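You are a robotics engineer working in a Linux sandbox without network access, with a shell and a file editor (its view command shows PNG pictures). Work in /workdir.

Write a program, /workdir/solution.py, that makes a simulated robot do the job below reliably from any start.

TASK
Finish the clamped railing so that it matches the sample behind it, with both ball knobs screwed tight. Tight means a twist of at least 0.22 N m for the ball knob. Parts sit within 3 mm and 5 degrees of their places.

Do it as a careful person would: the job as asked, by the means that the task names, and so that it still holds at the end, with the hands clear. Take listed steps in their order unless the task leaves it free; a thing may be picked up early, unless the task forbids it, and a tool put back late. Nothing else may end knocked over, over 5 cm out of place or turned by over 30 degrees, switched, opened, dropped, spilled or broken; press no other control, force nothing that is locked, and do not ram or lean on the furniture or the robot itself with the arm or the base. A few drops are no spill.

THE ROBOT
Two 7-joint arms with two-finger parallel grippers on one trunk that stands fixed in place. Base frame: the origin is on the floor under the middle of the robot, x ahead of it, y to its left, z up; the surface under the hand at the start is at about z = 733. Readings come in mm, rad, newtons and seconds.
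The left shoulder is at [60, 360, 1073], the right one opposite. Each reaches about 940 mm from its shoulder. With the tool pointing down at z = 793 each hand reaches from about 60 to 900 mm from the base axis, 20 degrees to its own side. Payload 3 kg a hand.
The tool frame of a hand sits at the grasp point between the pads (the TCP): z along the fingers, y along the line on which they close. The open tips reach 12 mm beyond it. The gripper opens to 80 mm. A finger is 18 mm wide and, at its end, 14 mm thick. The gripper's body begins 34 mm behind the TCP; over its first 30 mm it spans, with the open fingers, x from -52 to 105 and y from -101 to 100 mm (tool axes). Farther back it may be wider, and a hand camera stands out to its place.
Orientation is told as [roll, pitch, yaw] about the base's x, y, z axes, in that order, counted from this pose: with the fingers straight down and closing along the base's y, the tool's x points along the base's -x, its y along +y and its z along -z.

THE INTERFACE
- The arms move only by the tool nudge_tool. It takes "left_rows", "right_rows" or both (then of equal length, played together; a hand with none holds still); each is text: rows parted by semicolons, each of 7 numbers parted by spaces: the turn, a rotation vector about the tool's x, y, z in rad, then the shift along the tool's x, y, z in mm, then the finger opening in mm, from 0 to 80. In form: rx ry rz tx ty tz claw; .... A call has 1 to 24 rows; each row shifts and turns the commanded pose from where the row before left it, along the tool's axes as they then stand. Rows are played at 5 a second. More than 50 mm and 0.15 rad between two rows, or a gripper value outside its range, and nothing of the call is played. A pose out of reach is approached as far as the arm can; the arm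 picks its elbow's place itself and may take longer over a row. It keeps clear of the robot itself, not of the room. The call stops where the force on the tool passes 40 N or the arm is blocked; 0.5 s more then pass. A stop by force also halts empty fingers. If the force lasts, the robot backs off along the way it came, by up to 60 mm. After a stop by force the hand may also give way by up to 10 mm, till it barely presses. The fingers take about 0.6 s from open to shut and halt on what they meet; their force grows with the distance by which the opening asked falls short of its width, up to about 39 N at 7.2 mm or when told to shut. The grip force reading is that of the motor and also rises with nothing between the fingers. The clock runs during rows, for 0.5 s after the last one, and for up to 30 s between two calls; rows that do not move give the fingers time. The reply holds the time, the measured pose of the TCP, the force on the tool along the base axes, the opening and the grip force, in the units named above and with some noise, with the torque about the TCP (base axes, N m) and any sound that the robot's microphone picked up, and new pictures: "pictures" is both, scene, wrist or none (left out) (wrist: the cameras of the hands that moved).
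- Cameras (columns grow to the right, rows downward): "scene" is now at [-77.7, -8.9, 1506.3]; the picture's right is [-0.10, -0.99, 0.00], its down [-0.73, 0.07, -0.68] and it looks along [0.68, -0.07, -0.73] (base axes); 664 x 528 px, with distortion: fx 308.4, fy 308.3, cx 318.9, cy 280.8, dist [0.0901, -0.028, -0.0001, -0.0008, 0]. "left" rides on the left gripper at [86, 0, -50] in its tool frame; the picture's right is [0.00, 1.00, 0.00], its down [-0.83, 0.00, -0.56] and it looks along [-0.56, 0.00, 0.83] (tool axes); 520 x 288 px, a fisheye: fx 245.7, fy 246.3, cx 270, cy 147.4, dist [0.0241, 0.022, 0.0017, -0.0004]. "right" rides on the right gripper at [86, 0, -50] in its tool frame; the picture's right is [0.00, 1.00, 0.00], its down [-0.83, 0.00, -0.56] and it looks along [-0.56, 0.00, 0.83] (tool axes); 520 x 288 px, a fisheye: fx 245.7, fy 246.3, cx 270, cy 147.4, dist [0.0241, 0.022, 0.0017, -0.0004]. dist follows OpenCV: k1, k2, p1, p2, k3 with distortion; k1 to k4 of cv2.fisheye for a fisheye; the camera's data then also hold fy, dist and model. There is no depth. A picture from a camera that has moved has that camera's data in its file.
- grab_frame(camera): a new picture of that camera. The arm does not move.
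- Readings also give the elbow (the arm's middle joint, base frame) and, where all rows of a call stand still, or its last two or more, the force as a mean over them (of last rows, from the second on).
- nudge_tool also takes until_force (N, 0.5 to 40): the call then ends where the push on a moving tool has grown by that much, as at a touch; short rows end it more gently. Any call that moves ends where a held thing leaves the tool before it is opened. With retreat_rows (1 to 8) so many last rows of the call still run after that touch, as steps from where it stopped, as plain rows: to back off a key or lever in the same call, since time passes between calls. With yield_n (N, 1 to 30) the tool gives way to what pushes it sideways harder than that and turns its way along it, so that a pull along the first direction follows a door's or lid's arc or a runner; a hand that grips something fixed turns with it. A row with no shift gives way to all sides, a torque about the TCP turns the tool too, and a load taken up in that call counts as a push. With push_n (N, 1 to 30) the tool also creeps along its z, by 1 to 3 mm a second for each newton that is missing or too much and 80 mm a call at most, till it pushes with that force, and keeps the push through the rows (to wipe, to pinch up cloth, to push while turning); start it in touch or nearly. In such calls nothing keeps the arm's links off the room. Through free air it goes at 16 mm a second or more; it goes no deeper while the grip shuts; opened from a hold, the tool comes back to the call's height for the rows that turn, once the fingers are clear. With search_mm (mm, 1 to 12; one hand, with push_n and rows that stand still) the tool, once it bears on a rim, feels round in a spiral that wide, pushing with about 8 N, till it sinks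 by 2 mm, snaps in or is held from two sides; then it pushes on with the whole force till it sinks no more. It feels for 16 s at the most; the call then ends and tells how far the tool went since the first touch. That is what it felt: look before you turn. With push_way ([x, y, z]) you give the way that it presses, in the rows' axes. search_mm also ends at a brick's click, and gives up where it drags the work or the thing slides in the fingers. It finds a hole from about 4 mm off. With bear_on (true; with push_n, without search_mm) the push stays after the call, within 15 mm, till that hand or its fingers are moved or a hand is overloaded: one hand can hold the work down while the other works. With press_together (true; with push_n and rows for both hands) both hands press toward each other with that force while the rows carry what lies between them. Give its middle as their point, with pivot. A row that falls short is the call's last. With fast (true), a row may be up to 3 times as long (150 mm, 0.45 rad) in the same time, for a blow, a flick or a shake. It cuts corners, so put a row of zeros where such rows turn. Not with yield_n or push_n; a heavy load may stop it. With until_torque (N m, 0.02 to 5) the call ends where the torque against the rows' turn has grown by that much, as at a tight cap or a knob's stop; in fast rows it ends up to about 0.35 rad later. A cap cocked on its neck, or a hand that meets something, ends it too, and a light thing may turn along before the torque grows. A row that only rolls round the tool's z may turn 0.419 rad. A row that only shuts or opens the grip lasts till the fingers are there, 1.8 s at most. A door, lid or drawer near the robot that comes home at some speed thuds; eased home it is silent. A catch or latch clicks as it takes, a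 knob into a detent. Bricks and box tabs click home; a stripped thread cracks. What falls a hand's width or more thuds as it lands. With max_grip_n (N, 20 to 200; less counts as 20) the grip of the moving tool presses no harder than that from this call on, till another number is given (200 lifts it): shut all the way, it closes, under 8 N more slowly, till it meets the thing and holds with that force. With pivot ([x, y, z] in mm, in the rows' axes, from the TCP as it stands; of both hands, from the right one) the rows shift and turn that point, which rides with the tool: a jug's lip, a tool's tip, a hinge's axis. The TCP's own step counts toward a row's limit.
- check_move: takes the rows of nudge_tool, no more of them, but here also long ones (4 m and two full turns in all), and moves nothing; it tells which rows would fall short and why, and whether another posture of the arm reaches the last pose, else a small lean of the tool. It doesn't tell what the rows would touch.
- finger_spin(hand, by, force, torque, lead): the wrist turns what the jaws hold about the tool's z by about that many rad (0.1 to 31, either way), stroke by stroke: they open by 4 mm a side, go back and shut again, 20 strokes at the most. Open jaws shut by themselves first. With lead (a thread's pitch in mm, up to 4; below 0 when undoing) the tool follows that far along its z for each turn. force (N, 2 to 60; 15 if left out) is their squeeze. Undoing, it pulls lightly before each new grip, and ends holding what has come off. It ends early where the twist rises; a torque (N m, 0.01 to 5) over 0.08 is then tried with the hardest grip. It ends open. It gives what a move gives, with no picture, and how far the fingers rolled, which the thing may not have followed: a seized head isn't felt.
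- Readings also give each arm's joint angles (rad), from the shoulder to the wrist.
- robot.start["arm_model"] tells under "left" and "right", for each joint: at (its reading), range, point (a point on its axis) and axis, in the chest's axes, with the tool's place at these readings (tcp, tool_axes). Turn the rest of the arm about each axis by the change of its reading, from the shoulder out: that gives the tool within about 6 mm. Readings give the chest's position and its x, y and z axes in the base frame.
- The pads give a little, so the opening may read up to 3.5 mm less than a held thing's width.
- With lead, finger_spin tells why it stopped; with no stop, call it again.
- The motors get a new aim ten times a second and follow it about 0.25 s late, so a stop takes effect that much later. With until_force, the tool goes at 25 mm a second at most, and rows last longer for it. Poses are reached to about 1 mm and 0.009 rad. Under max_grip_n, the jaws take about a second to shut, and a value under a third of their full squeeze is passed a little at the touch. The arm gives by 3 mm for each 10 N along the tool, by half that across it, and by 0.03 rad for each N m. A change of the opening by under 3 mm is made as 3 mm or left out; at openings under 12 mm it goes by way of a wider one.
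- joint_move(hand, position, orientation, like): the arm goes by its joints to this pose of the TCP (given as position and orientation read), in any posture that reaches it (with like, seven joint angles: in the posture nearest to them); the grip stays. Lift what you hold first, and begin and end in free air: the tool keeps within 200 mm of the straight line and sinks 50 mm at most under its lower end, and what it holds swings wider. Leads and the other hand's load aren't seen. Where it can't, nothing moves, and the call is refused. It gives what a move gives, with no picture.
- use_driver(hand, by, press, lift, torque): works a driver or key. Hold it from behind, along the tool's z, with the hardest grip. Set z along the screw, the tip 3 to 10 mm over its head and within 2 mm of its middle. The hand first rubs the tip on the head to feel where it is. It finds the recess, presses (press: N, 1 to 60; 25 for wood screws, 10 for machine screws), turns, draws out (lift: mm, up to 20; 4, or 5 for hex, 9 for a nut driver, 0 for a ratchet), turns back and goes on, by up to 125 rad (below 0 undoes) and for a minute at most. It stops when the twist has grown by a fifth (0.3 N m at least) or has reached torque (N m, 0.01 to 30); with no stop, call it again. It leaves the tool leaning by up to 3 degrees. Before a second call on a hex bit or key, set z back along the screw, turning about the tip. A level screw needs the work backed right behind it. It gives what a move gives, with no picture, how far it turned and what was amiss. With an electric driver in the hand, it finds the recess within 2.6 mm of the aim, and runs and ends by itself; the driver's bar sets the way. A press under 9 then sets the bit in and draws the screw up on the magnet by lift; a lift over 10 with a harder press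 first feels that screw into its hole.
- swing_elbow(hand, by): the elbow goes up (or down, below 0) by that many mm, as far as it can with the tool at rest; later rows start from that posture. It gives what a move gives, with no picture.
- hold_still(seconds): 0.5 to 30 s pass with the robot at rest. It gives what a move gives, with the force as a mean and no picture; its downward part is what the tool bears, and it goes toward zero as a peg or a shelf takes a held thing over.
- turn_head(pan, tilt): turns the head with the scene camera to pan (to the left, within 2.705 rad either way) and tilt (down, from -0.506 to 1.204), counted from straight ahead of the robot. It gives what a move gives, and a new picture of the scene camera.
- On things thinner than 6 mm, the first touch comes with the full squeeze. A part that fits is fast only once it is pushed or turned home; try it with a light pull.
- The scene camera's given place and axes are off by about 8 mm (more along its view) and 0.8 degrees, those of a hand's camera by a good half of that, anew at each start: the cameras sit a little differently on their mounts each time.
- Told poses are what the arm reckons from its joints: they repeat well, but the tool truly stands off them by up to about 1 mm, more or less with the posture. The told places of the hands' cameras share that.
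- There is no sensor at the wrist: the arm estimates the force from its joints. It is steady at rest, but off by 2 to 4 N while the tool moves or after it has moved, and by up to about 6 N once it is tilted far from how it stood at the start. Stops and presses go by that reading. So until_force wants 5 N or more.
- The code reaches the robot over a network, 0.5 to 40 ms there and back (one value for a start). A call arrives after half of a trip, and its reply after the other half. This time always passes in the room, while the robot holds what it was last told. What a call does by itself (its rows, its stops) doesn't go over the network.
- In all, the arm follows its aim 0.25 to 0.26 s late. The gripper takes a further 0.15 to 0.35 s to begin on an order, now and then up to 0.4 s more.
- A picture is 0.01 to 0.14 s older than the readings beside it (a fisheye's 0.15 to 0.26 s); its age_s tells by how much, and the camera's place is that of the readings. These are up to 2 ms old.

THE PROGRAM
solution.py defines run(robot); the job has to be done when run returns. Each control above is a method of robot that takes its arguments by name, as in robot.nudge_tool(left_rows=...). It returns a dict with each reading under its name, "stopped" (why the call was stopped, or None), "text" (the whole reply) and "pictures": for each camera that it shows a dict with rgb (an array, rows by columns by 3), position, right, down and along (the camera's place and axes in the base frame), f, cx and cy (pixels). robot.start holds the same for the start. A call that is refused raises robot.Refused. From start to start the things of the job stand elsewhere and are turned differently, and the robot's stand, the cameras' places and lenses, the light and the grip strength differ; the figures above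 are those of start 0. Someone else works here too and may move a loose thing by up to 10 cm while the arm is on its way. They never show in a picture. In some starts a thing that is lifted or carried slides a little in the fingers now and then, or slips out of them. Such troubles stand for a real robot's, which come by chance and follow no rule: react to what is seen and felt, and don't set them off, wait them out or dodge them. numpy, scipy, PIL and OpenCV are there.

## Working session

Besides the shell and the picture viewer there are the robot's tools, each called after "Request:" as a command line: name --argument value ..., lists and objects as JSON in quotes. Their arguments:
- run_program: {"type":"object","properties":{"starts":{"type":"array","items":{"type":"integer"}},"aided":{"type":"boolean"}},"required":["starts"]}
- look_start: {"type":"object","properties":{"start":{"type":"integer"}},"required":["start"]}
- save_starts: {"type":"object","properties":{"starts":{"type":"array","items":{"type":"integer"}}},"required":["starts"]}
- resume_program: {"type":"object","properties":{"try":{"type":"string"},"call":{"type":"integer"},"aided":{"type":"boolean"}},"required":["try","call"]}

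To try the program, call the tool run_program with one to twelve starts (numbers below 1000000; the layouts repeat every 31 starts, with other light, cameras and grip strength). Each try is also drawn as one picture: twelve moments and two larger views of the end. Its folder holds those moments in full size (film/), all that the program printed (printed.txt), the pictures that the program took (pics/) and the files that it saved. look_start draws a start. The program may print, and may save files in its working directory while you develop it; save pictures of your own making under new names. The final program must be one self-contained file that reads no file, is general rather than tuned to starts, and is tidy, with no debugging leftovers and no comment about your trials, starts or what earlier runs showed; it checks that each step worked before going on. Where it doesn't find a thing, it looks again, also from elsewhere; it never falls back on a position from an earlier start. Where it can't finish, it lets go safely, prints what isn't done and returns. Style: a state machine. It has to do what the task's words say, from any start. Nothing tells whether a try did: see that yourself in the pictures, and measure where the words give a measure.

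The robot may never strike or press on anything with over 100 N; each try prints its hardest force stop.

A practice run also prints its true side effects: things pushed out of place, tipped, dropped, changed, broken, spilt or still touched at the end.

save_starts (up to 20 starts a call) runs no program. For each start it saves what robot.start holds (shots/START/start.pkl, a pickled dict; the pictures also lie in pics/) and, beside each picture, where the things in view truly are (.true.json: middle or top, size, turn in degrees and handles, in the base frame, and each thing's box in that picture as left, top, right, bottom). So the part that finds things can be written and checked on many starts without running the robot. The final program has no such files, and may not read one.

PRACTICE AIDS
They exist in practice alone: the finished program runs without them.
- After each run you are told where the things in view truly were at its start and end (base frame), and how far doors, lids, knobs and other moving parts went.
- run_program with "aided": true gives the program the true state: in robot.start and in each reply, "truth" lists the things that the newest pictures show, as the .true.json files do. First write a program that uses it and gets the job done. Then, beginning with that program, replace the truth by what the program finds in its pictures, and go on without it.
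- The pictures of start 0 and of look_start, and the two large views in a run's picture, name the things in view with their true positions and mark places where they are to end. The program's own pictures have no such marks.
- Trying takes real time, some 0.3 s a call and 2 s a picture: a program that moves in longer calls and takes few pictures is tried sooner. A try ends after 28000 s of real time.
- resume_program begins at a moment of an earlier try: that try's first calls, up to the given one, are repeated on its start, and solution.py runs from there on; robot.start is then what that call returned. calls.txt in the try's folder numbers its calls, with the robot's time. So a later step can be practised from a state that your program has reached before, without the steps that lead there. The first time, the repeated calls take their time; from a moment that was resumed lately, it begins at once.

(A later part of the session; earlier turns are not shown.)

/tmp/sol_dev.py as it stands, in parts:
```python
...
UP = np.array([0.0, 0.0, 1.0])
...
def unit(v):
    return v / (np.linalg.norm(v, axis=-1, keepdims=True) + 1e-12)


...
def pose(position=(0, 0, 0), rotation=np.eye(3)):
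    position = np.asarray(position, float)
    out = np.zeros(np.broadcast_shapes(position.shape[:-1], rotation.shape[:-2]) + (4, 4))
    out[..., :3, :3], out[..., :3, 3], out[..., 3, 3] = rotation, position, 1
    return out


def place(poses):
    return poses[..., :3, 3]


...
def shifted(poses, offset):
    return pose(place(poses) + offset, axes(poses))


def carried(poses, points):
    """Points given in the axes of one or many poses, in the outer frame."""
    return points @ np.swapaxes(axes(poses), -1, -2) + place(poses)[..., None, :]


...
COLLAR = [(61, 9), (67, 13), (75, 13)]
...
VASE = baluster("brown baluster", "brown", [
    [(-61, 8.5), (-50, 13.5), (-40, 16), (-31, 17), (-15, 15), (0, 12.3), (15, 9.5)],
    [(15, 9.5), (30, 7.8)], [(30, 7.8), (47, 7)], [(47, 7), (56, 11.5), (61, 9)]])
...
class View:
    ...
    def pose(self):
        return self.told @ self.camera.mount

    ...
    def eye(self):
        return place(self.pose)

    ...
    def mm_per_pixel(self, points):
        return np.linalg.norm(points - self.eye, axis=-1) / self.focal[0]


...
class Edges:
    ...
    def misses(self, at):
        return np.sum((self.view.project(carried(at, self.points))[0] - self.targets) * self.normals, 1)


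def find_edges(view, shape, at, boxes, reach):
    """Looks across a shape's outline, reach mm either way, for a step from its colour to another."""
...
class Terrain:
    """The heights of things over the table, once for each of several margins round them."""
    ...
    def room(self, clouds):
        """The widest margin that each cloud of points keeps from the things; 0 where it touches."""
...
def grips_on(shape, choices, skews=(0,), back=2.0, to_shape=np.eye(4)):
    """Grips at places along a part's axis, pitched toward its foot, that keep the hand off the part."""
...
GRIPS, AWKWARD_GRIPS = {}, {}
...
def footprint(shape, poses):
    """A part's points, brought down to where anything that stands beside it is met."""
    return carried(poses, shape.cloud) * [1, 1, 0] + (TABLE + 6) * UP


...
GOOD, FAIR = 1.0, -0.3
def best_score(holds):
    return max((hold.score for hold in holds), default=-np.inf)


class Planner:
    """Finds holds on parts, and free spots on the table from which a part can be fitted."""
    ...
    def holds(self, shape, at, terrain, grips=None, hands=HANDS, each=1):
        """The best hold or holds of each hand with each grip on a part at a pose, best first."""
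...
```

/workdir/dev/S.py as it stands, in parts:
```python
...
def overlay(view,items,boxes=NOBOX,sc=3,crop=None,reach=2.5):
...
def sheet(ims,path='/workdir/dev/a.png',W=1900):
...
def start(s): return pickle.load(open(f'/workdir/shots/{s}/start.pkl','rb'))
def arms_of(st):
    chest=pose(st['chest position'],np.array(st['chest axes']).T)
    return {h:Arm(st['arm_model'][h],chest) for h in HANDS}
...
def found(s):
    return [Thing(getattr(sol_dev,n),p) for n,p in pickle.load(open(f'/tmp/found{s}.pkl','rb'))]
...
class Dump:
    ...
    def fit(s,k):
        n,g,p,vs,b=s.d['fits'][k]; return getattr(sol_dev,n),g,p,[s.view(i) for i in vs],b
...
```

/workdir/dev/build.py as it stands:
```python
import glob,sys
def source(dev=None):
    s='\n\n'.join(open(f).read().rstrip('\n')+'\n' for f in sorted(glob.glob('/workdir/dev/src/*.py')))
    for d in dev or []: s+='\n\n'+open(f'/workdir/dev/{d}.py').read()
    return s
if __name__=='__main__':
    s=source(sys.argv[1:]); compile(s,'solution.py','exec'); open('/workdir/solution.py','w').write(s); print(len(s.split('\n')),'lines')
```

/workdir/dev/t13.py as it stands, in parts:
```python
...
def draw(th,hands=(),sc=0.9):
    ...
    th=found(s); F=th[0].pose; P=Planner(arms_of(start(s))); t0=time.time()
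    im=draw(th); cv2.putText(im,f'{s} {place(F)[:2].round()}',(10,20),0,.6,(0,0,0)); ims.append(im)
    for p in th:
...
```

View /workdir/dev/a.png

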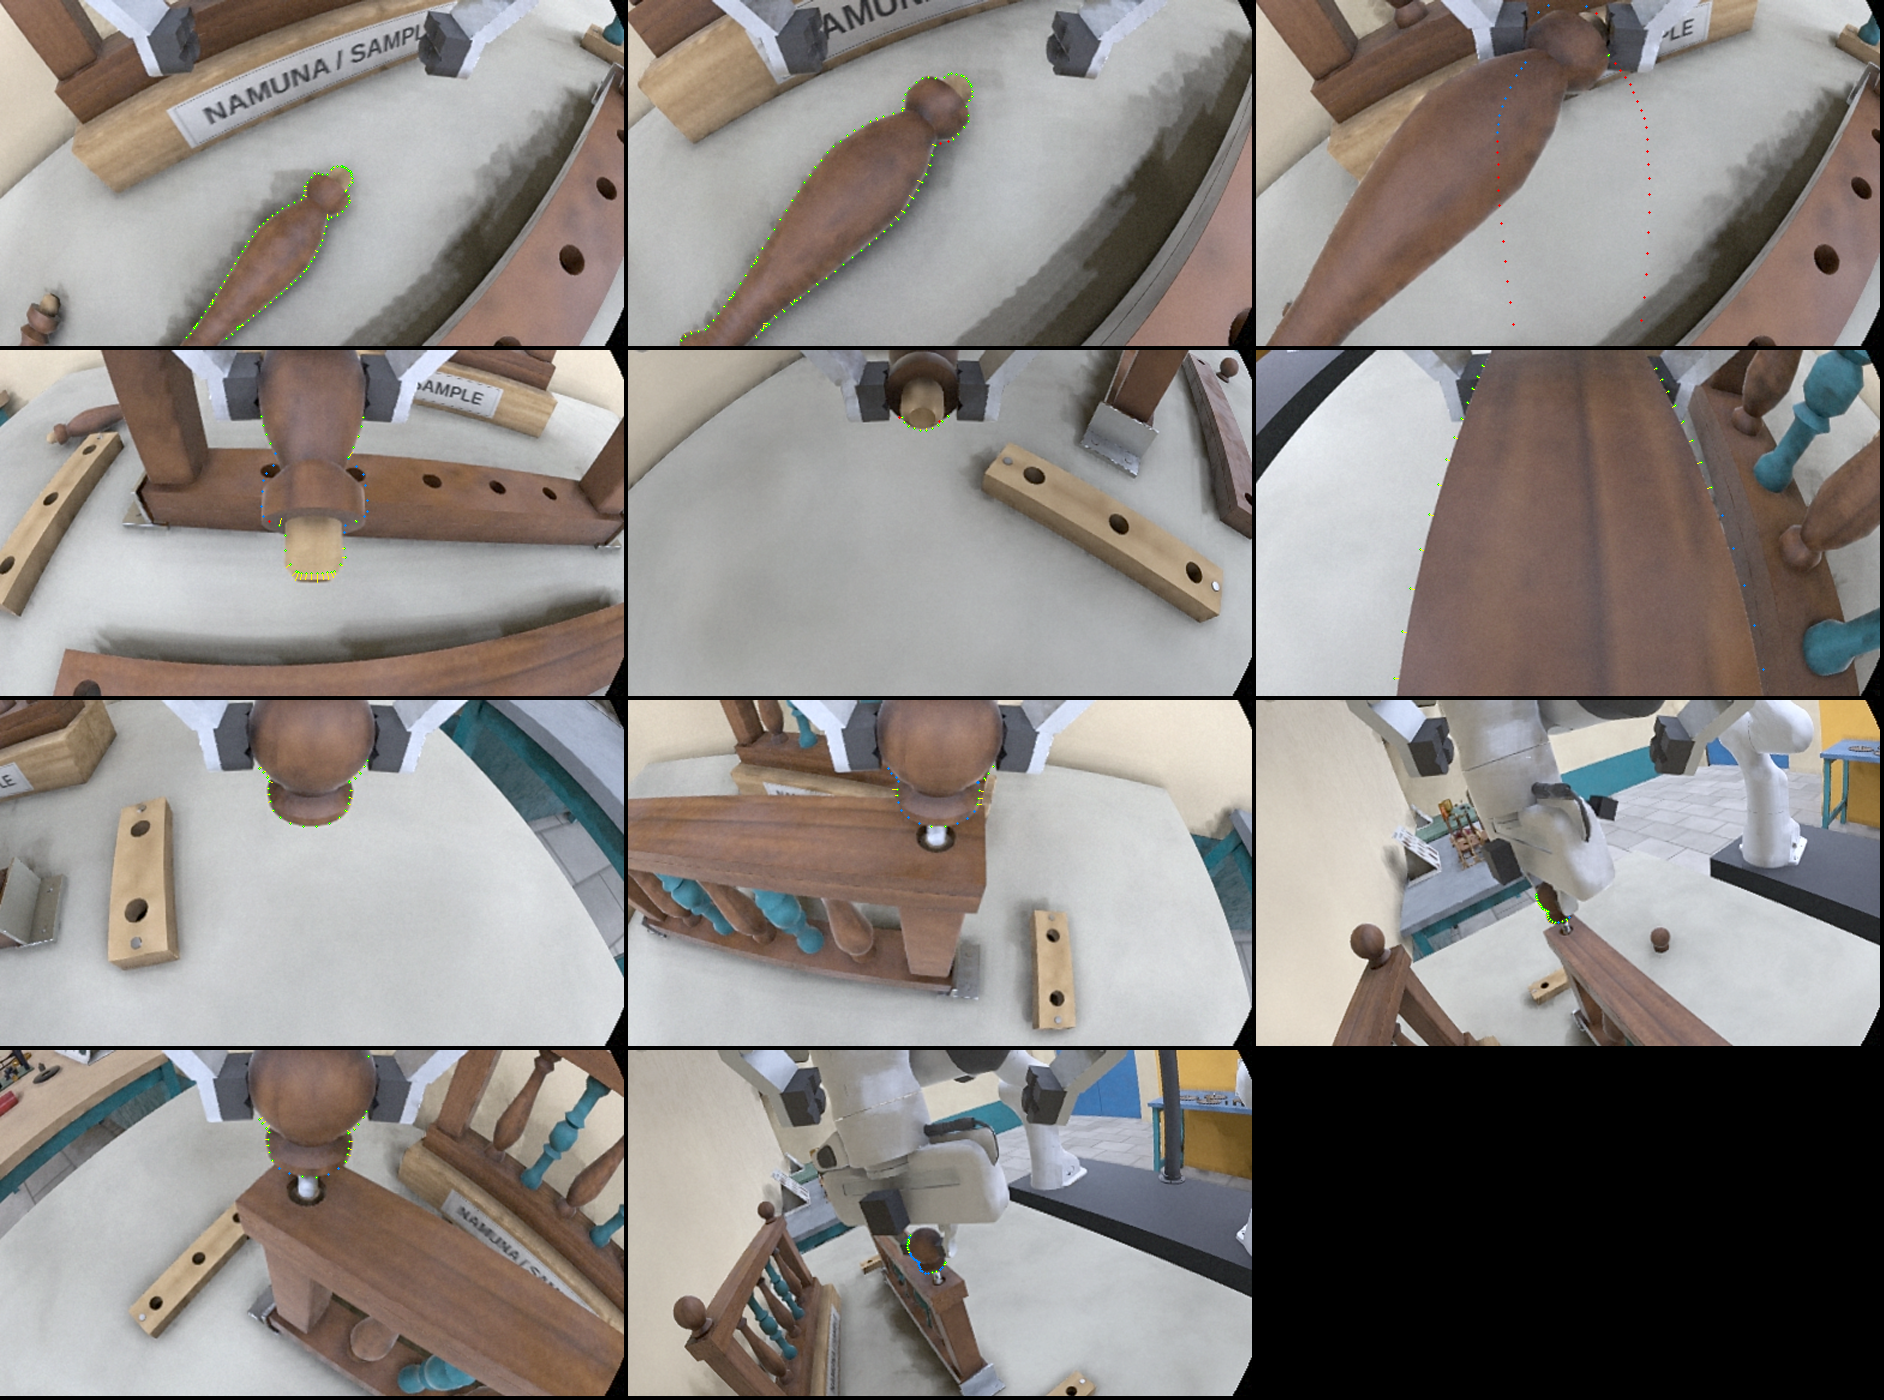

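```bash
cd /workdir/runs; for d in 014* 015* 016* 017* 018*; do echo $d $(stat -c %y $d/solution.py | cut -c12-19) $(stat -c %y $d/printed.txt | cut -c12-19) $(wc -l < $d/calls.txt) $(tail -1 $d/calls.txt | cut -c1-40) $(ls $d/pics | wc -l); done; cd 018_start0; ls -l --time-style=full-iso pics | sed -n '2p;50p;100p;200p'; awk '{print $3}' calls.txt | sort | uniq -c | sort -rn | head; head -5 calls.txt
```

```text
014_start11 21:44:27 21:44:27 39 39 79.0 s joint_move 36
014_start13 21:44:05 21:44:05 39 39 78.4 s joint_move 36
014_start16 21:44:03 21:44:04 41 41 81.2 s joint_move 36
014_start24 21:44:02 21:44:04 38 38 76.6 s joint_move 36
014_start25 21:44:23 21:44:23 38 38 78.4 s joint_move 36
014_start28 21:44:00 21:44:01 39 39 78.3 s joint_move 36
014_start3 21:44:26 21:44:27 38 38 77.5 s joint_move 36
014_start5 21:44:44 21:44:44 38 38 81.8 s joint_move 36
014_start8 21:44:27 21:44:28 38 38 78.8 s joint_move 36
015_start1 22:00:21 22:00:21 39 39 81.3 s joint_move 38
015_start10 21:59:43 21:59:43 40 40 81.8 s joint_move 38
015_start12 22:00:05 22:00:05 39 39 79.8 s joint_move 38
015_start14 21:59:41 21:59:42 41 41 78.7 s joint_move 38
015_start15 21:59:43 21:59:43 40 40 79.8 s joint_move 38
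015_start2 22:00:06 22:00:06 39 39 77.1 s joint_move 38
015_start4 22:00:06 22:00:06 40 40 82.2 s joint_move 38
015_start6 21:59:40 21:59:40 40 40 80.3 s nudge_tool 38
015_start7 22:00:27 22:00:27 41 41 83.2 s joint_move 38
015_start9 21:59:59 22:00:00 39 39 80.8 s nudge_tool 38
016_start17 22:02:58 22:02:58 39 39 80.0 s joint_move 38
016_start18 22:02:58 22:02:58 41 41 82.3 s joint_move 38
016_start19 22:03:18 22:03:18 40 40 81.7 s joint_move 38
016_start20 22:02:36 22:02:36 39 39 79.1 s joint_move 38
016_start22 22:03:11 22:03:12 40 40 77.5 s joint_move 38
016_start23 22:02:58 22:02:58 39 39 80.1 s joint_move 38
016_start26 22:02:54 22:02:54 41 41 83.3 s joint_move 38
016_start27 22:02:34 22:02:34 39 39 79.9 s joint_move 38
016_start29 22:02:35 22:02:35 39 39 78.7 s joint_move 38
016_start30 22:02:35 22:02:35 40 40 77.6 s joint_move 38
017_start31 22:13:05 22:13:24 13 13 23.0 s grab_frame 16
018_start0 22:48:04 23:11:55 359 359 1140.6 s grab_frame 230
-rw-r--r-- 1 agent agent    268 1970-01-01 00:00:00.000000000 +0000 000_left.json
-rw-r--r-- 1 agent agent    271 1970-01-01 00:00:00.000000000 +0000 075_left.json
-rw-r--r-- 1 agent agent    271 1970-01-01 00:00:00.000000000 +0000 165_right.json
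-rw-r--r-- 1 agent agent    273 1970-01-01 00:00:00.000000000 +0000 352_right.json
    359 s
1 3.4 s nudge_tool
2 5.0 s joint_move
3 8.1 s nudge_tool
4 9.5 s joint_move
5 9.5 s grab_frame
```

```bash
cd /workdir/dev; export OMP_NUM_THREADS=1 OPENBLAS_NUM_THREADS=1; cat > t20.py <<'E'
from t13 import *
ims=[]
for s in map(int,sys.argv[1:]):
    th=found(s); F=th[0].pose; P=Planner(arms_of(start(s)))
    im=draw(th,sc=0.66); cv2.putText(im,f'{s} {place(F)[:2].round()}',(10,20),0,.6,(0,0,0)); ims.append(im)
    for p in th:
        if p.shape is VASE:
            T=Terrain([q for q in th if q is not p]); b=best_score(P.holds(p.shape,p.pose,T))
            if b<GOOD:
                a=best_score(P.holds(p.shape,p.pose,T,[g for g in AWKWARD_GRIPS[VASE] if abs(g.along)<60 or np.allclose(g.skew,np.eye(4))]))
                c=place(p.pose)-place(F); cv2.putText(im,f'{b:.1f}/{a:.1f}',(int((480-c[1])*.66)-30,int((390-c[0])*.66)+30),0,.5,(200,0,0),1)
sheet(ims)
E
python3 t20.py 0 1 3 4 6 7 8 12 13 15 16 19 20 21 24 25 27 28 29 5
```

```text
(no output)
```

View /workdir/dev/a.png

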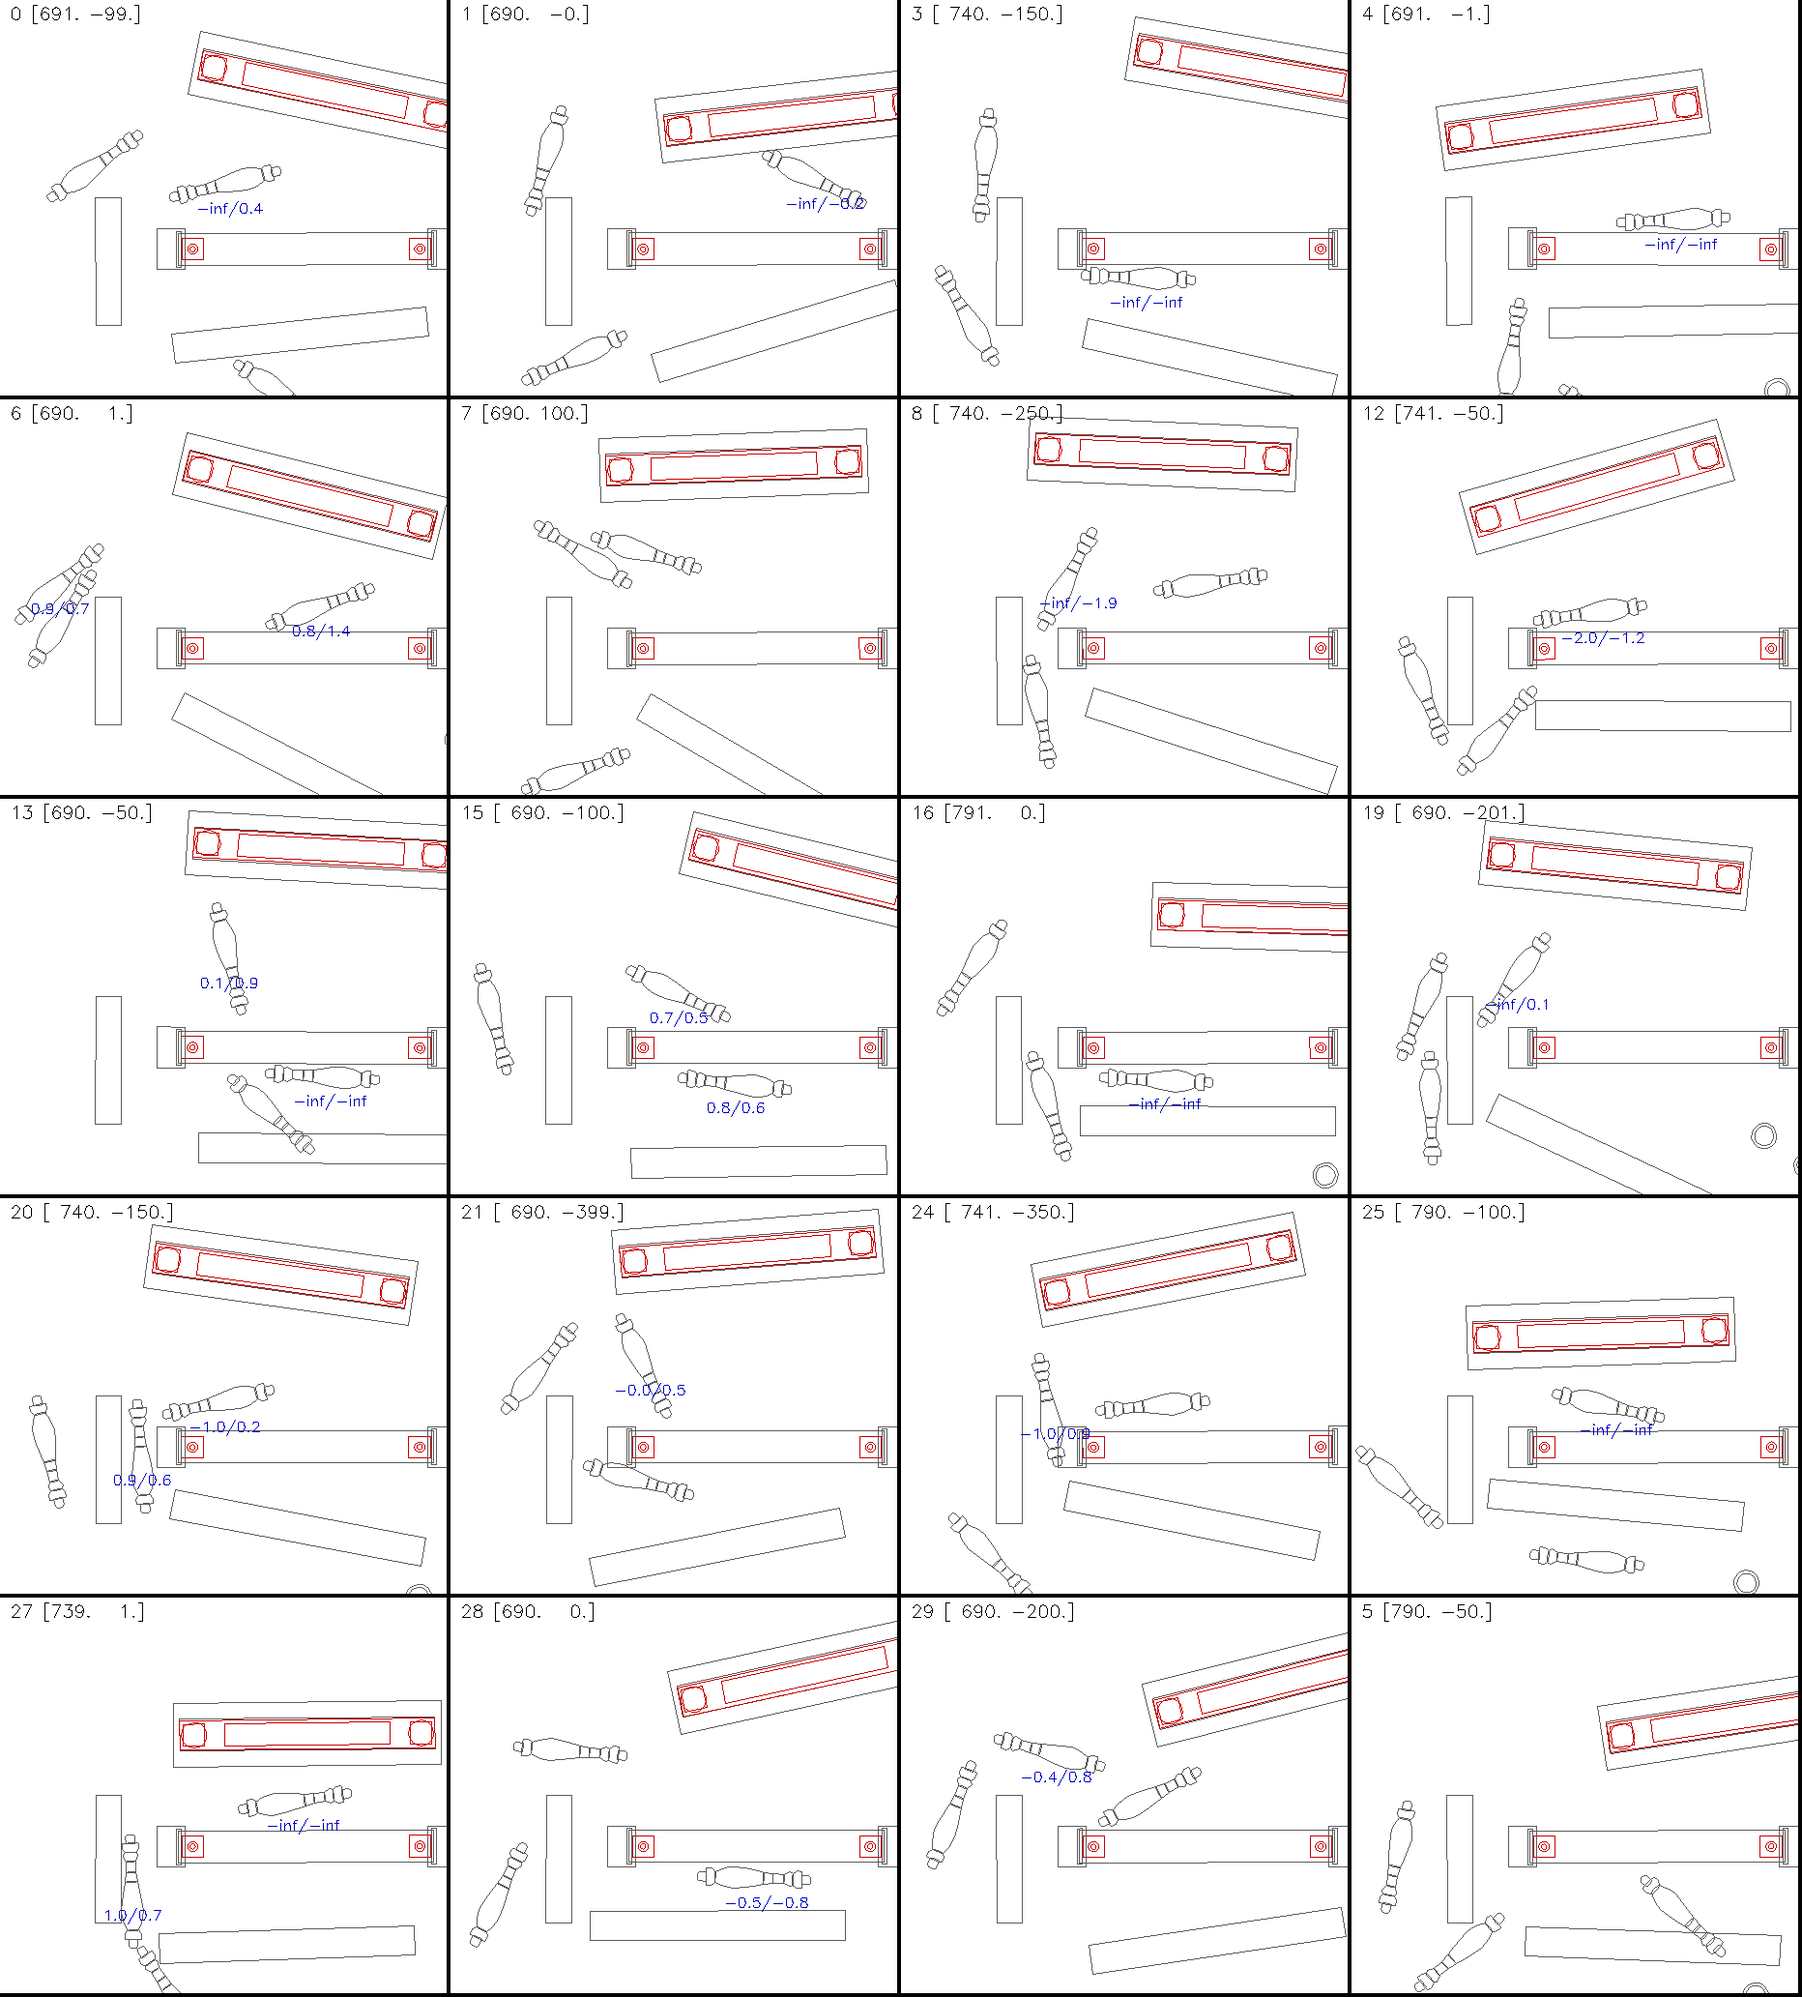

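```bash
cd /workdir/dev; export OMP_NUM_THREADS=1 OPENBLAS_NUM_THREADS=1
cat > t21.py <<'E'
from S import *
cross=[(a,d,m-abs(d)/100) for a,m in [(-31,.3),(0,0),(36,0),(71,-.3),(-71,-.3)] for d in range(-30,31,15)]
NOSKEW=GRIPS[VASE]+grips_on(VASE,cross,(0,),6.0)
NECK=grips_on(VASE,[c for c in cross if c[0]==36],[k for k in range(-50,51,10) if k],4.0)
def job(s):
    th=found(s); F=th[0].pose; P=Planner(arms_of(start(s)))
    for p in th:
        if p.shape is VASE:
            T=Terrain([q for q in th if q is not p]); t0=time.time()
            if best_score(P.holds(p.shape,p.pose,T))>0.5: continue
            across=unit(np.cross(p.pose[:3,2],UP)); along=np.cross(UP,across); rolls=(-40,-28,-20,-14,-8,0,8,14,20,28,40)
            out=f'{s} {(place(p.pose)-place(F)).round()} along {along[:2]} across {across[:2]}\n'
            for a in (-100,-50,0,50,100):
                out+=f'{a:5d} '
                for d in rolls:
                    there=shifted(p.pose,a*along+d*across)
                    if (a or d) and T.room(footprint(VASE,there)+6*UP)<1: out+='    x    '; continue
                    f=lambda x: '  . ' if x==-np.inf else f'{x:4.1f}'
                    out+=f(best_score(P.holds(VASE,there,T,NOSKEW)))+f(best_score(P.holds(VASE,there,T,NECK)))+'|'
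                out+='\n'
            print(out+f'{time.time()-t0:.0f}s',flush=True)
for s in map(int,sys.argv[1:]): job(s)
E
(python3 t21.py 0 1 3 4 8 12 13 > /tmp/o1 &  python3 t21.py 16 19 20 21 24 25 27 28 29 > /tmp/o2; wait); cat /tmp/o1 /tmp/o2
```

```text
0 [102. 127. -20.] along [-0.24  0.97] across [0.97 0.24]
 -100  2.2 1.5| 1.6 1.1| 1.3 1.0| 1.0 0.3| 0.8-0.0| 0.7-0.2| 0.6 0.2| 1.0 0.1| 0.5 0.1| 0.4 0.2| 0.3  . |
  -50  1.9 0.1| 1.9 0.3| 1.5-0.3| 1.3-1.5| 1.0-2.3| 0.2  . | 0.4  . | 0.6  . | 0.6  . | 0.5  . |-0.0  . |
    0  1.3  . | 1.5  . | 0.9  . | 0.6  . | 0.2  . |-0.9  . |-0.5  . |-0.0  . | 0.2  . | 0.5  . | 0.5  . |
   50  0.4  . | 0.4-0.7| 0.0-0.4| 0.3 0.1| 0.3 0.4| 0.9 0.7| 0.9 1.4| 1.0 1.4| 1.0 1.3| 1.0 1.4| 0.5 0.9|
  100     x        x        x        x        x        x        x        x        x        x     0.9 1.1|
9s
1 [109. -90. -20.] along [-0.45 -0.89] across [-0.89  0.45]
 -100     x        x        x        x        x        x        x        x        x        x        x    
  -50     x        x        x        x        x        x        x        x        x        x     0.5 1.4|
    0     x        x        x        x        x      .   . |  .   . |  .   . |  . -1.5|  . -0.7| 0.6-0.3|
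   50     x      .   . |  .   . |  .   . |  .   . |  .   . |  .   . |  .   . |    x        x        x    
  100   .   . |  .   . |  .   . |  .   . |  .   . |  .   . |  .   . |    x        x        x        x    
3s
3 [-45. 108. -20.] along [0.04 1.  ] across [ 1.   -0.04]
 -100  2.5 1.7| 2.2 1.5| 1.6 1.5| 1.5 0.9| 0.9 0.4|  .   . |  .   . |    x        x        x        x    
  -50  2.0 1.5| 1.9 1.5| 1.5 1.4| 1.0 0.9| 0.6-0.8|  .   . |    x        x        x        x        x    
    0  1.5 0.8| 1.9 1.2| 1.3 0.6| 0.8 0.2|-0.6  . |  .   . |    x        x        x        x        x    
   50  1.4 0.5| 1.5 0.6| 0.9 0.1| 0.9-0.3| 0.7  . | 0.7  . |    x        x        x        x        x    
  100     x        x        x        x        x        x        x        x        x        x        x    
4s
4 [ 45. -25. -21.] along [-0.05  1.  ] across [1.   0.05]
 -100     x        x        x        x      .   . |  .   . | 0.3-0.3| 0.5 0.3| 0.9 0.8| 0.7 0.8|-1.2-0.0|
  -50     x        x        x        x        x      .   . | 0.4-1.5| 0.7 0.6| 1.1 1.0| 1.0 0.9|-0.2 0.4|
    0     x        x        x        x        x      .   . |-0.6  . | 0.4 0.0| 1.2-0.5| 1.3 0.2| 1.1-0.0|
   50     x        x        x        x        x      .   . |  .   . | 0.4  . | 0.6-0.7| 0.9-0.5| 0.5 0.0|
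  100     x        x        x        x        x        x      .   . |-0.5  . | 0.5  . | 0.5  . | 0.5  . |
5s
8 [108. 219. -20.] along [ 0.88 -0.47] across [-0.47 -0.88]
 -100     x        x        x        x        x        x        x        x        x        x        x    
  -50     x        x        x        x        x        x        x        x        x    -1.0  . |    x    
    0     x        x      .   . |  .   . |  .   . |  .   . |  .   . |  .   . |  .   . |  .   . |    x    
   50  0.7  . |-0.3  . |-1.2  . |-1.7  . |  .   . |  .   . |  .   . |  .   . |  .   . |  .   . |  .   . |
  100     x        x        x        x        x        x        x        x        x        x        x    
4s
12 [ 55. 106. -21.] along [-0.14  0.99] across [0.99 0.14]
 -100     x        x    -0.8  . | 0.1  . | 0.6  . | 0.7-1.4| 0.4-2.5|-0.3-2.0|  .   . |  .   . |  .   . |
  -50     x        x        x    -1.3  . |-0.3  . |-0.0  . |-0.4  . |  .   . |  .   . |  .   . |  .   . |
    0     x        x        x        x      .   . |-1.2  . |-2.4  . |  .   . |  .   . |  .   . |  .   . |
   50     x        x        x        x        x    -0.0  . |  .   . |  .   . |  .   . |-1.1  . |  .   . |
  100     x        x        x        x        x        x        x        x        x        x        x    
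5s
13 [140. 121. -21.] along [-0.97 -0.23] across [-0.23  0.97]
 -100     x        x        x        x        x        x        x        x        x        x        x    
  -50     x        x        x        x        x        x        x        x        x      .   . |  .   . |
    0  1.6 1.4| 1.5 1.3| 1.3 1.1| 1.1 1.0| 1.0 0.8| 0.4 0.5| 0.3 0.3| 0.2-0.4|-0.1-1.4|-0.4  . |-1.7  . |
   50     x        x        x        x        x        x        x        x        x        x        x    
  100     x        x        x        x        x        x        x        x        x        x        x    
3s
13 [-45. -25. -21.] along [0.06 1.  ] across [ 1.   -0.06]
 -100  1.7 1.5| 2.2 1.5| 1.7 1.5| 1.5 0.9| 1.1 0.4|  .   . |  .   . |    x        x        x        x    
  -50  1.7 1.5| 2.0 1.5| 1.5 1.3| 0.9 0.9| 0.4  . |  .   . |    x        x        x        x        x    
    0     x        x     1.4 0.1| 0.8-0.7|-0.2  . |  .   . |    x        x        x        x        x    
   50     x        x        x        x        x        x        x        x        x        x        x    
  100     x        x        x        x        x        x        x        x        x        x        x    
2s
16 [-51.  80. -20.] along [0.05 1.  ] across [ 1.   -0.05]
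 -100     x        x        x      .   . | 0.7-0.7| 0.6-0.7|  .   . |  .   . |    x        x        x    
  -50     x        x      .   . |-0.4  . | 0.6-0.4|-0.5  . |  .   . |    x        x        x        x    
    0     x        x      .   . | 0.4  . | 0.9 0.2|  .   . |  .   . |    x        x        x        x    
   50     x        x      .   . |  .   . |-0.6  . |  .   . |    x        x        x        x        x    
  100     x        x        x        x        x        x        x        x        x        x        x    
2s
19 [106. 226. -20.] along [-0.8  0.6] across [0.6 0.8]
 -100   .   . |    x        x        x        x        x        x        x        x        x        x    
  -50   .   . |  .   . |-1.2  . |  .   . |  . -1.5|  . -0.3|-2.1 0.4|-1.9 0.4|-1.8 0.5|-1.2 0.2|-0.3 0.6|
    0   .   . |  . -1.2|  . -0.4|  . -0.4|  . -0.2|-1.7 0.2|  .  0.4|    x        x        x        x    
   50  0.6 0.6|    x        x        x        x        x        x        x        x        x        x    
  100     x        x        x        x        x        x        x        x        x        x        x    
4s
20 [ 70. 138. -20.] along [-0.23  0.97] across [0.97 0.23]
 -100  1.1  . | 1.2-0.8| 1.6 0.4| 1.5 0.6| 1.3 0.5| 0.9-0.3|  . -1.0|  . -1.9|-1.3-2.6|-0.6  . |-0.3  . |
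  -50     x     0.8  . | 1.2  . | 1.1  . | 0.9-0.8| 0.4-1.9|  .   . |  .   . |  .   . |  .   . |  .   . |
    0     x        x        x     0.1  . | 0.0  . |-0.7  . |-1.8  . |-0.9  . |-1.8  . |-1.1  . |-1.1  . |
   50     x        x        x        x        x        x        x        x        x        x        x    
  100     x        x        x        x        x        x        x        x        x        x        x    
6s
21 [127. 177. -20.] along [-0.9  -0.43] across [-0.43  0.9 ]
 -100     x        x        x        x        x        x      .   . |  .   . |  .   . |-1.0  . |  .   . |
  -50     x        x        x        x        x      .  0.1|-0.1 0.0| 0.3-0.1| 0.3-0.9|-0.0-0.3|-0.3-0.1|
    0  1.0 1.3| 0.9 0.4| 0.8 0.3| 0.6 0.3| 0.4 0.3| 0.2 0.6| 0.5 0.6| 0.5-0.0| 0.4 0.2|-0.1 0.3|-1.1-1.7|
   50     x        x        x        x        x        x        x        x        x        x        x    
  100     x        x        x        x        x        x        x        x        x        x        x    
4s
24 [ 59. 249. -20.] along [0.99 0.17] across [ 0.17 -0.99]
 -100     x    -0.5  . | 0.2-1.2| 0.2-0.2|    x        x        x        x        x        x        x    
  -50     x     0.3  . |-0.3  . |-0.1-0.8| 0.4 0.1|    x        x        x        x        x        x    
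    0     x      . -1.4|  . -2.2|  . -2.5|-1.3  . |-0.7-1.9|-0.9-1.1|-1.2  . |  .   . |    x        x    
   50     x        x    -1.9  . |-1.0  . | 0.2  . | 0.3  . |    x        x        x        x        x    
  100     x    -0.0  . |-0.7  . |-0.9  . |-1.7  . |    x        x        x        x        x        x    
4s
25 [ 65.  77. -20.] along [-0.22 -0.97] across [-0.97  0.22]
 -100     x        x        x        x      .   . |  .   . |  .   . |  .   . |  .   . |  .   . |    x    
  -50     x        x      .   . |  .   . |  .   . |  .   . |  .   . |  .   . |  .   . |    x        x    
    0     x      .   . |  .   . |  .   . |  .   . |  .   . |  .   . |    x        x        x        x    
   50   .   . |  . -1.5|  .   . |  .   . |  .   . |  .   . |    x        x        x        x        x    
  100   . -2.6|  .   . |  .   . |  .   . |    x        x        x        x        x        x        x    
3s
27 [ 71.  17. -20.] along [ 0.15 -0.99] across [-0.99 -0.15]
 -100   .   . |  .   . |  .   . |  .   . |  .   . |  .   . |    x        x        x        x        x    
  -50     x      .   . |  .   . |  .   . |  .   . |  .   . |  .   . |  .   . |    x        x        x    
    0     x      .   . |  .   . |  .   . |  .   . |  .   . |  .   . |  .   . |  .   . |    x        x    
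   50     x        x      .   . |  .   . |  .   . |  .   . |  .   . |  .   . |  .   . |  .   . |    x    
  100     x        x        x      .   . |  .   . |  .   . |  .   . |  .   . |  .   . |  .   . |    x    
4s
28 [-50.   4. -20.] along [-0.03 -1.  ] across [-1.    0.03]
 -100     x        x        x        x        x      .   . | 1.0 0.2| 1.1 0.9| 1.2 0.5|  .   . |    x    
  -50     x        x        x        x        x      .   . | 1.1 0.4| 1.1 0.9| 1.0 0.4|  .   . |    x    
    0     x        x        x        x        x    -0.5  . | 1.0 0.9| 1.2 0.5| 0.7-0.5|  .   . |    x    
   50     x        x        x        x      .   . | 0.1-0.9| 1.0 0.9| 1.2 0.5|-0.2  . |  .   . |    x    
  100     x        x        x        x      .   . | 0.4-0.7| 0.9 0.7| 0.7 0.2|-0.6-0.6|  .  0.3|    x    
3s
29 [147. 247. -20.] along [0.26 0.97] across [ 0.97 -0.26]
 -100     x        x        x        x        x        x        x      .   . |  .   . |  .   . |  .   . |
  -50     x        x     0.6 1.4| 0.5 1.3| 0.3 1.1|-0.7 0.7|  .  0.4|  . -0.1|  .   . |  .   . |  .   . |
    0  1.3 0.6| 1.5 1.1| 1.4 1.3| 1.3 1.2| 1.1 0.9| 0.7 0.6| 0.5 0.3|-0.4 0.1|-1.2-0.0|  . -0.7|  .   . |
   50     x     1.3 1.7| 1.5 1.6| 1.3 1.7| 1.1 1.5| 0.8 0.8| 0.2 0.4|-0.0 0.1|-2.2-0.2|  .   . |  .   . |
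  100     x     1.7 1.2| 1.7 1.0| 1.6 1.4| 1.4 1.1| 0.7 0.7| 0.5 0.4| 0.1-0.2|-2.3-1.1|-0.3  . |  .   . |
11s
```

```bash
cd /workdir/dev; export OMP_NUM_THREADS=1 OPENBLAS_NUM_THREADS=1; cat > t22.py <<'E'
from S import *
D=Dump('018_start0'); ims=[]
for k,g in((161,0),(162,1),(195,1),(191,0),(232,0)):
    sh,gu,p,vs,b=D.fit(k)
    for v in vs:
        at=gu if g else p
        e=find_edges(v,sh,at,b,3); m=-e.misses(at)*v.mm_per_pixel(carried(at,e.points)); ok=e.weights>.3
        print(k,' '.join(f'{z:.0f}:{m[ok&(np.round(e.points[:,2]/4)*4==z)].mean():.1f}' for z in np.unique(np.round(e.points[ok,2]/4)*4)))
        ims.append(overlay(v,[(sh,at)],b,sc=5,crop=8))
sheet(ims)
E
python3 t22.py
```

```text
161 -28:0.5 -8:-0.2 -4:-0.6 0:-0.6 4:-0.4 8:-0.1 12:-0.0 16:-0.0
161 -28:0.5 -24:0.8 -8:-0.4 -4:-0.5 -0:-0.4 4:-0.1 8:-0.0 12:0.0 16:0.1
162 -28:0.3 -24:0.3 -12:-0.6 -8:-0.5 -4:-0.2
195 -28:0.4 -24:0.8 -12:-1.0 -8:-0.8 -4:0.1
191 0:1.3 4:-0.7 8:-0.1 12:0.0 16:0.4
191 -24:0.8 -8:-0.7 -4:-0.5 -0:-0.4 4:-0.2 8:-0.1 12:-0.0 16:-0.3
232 -4:0.4 -0:0.1 4:-0.0 8:-0.2 12:0.0 16:-0.0
232 -8:-0.9 -4:-0.8 0:-0.8 4:-0.4 8:-0.6 12:-0.6 16:-0.1
```

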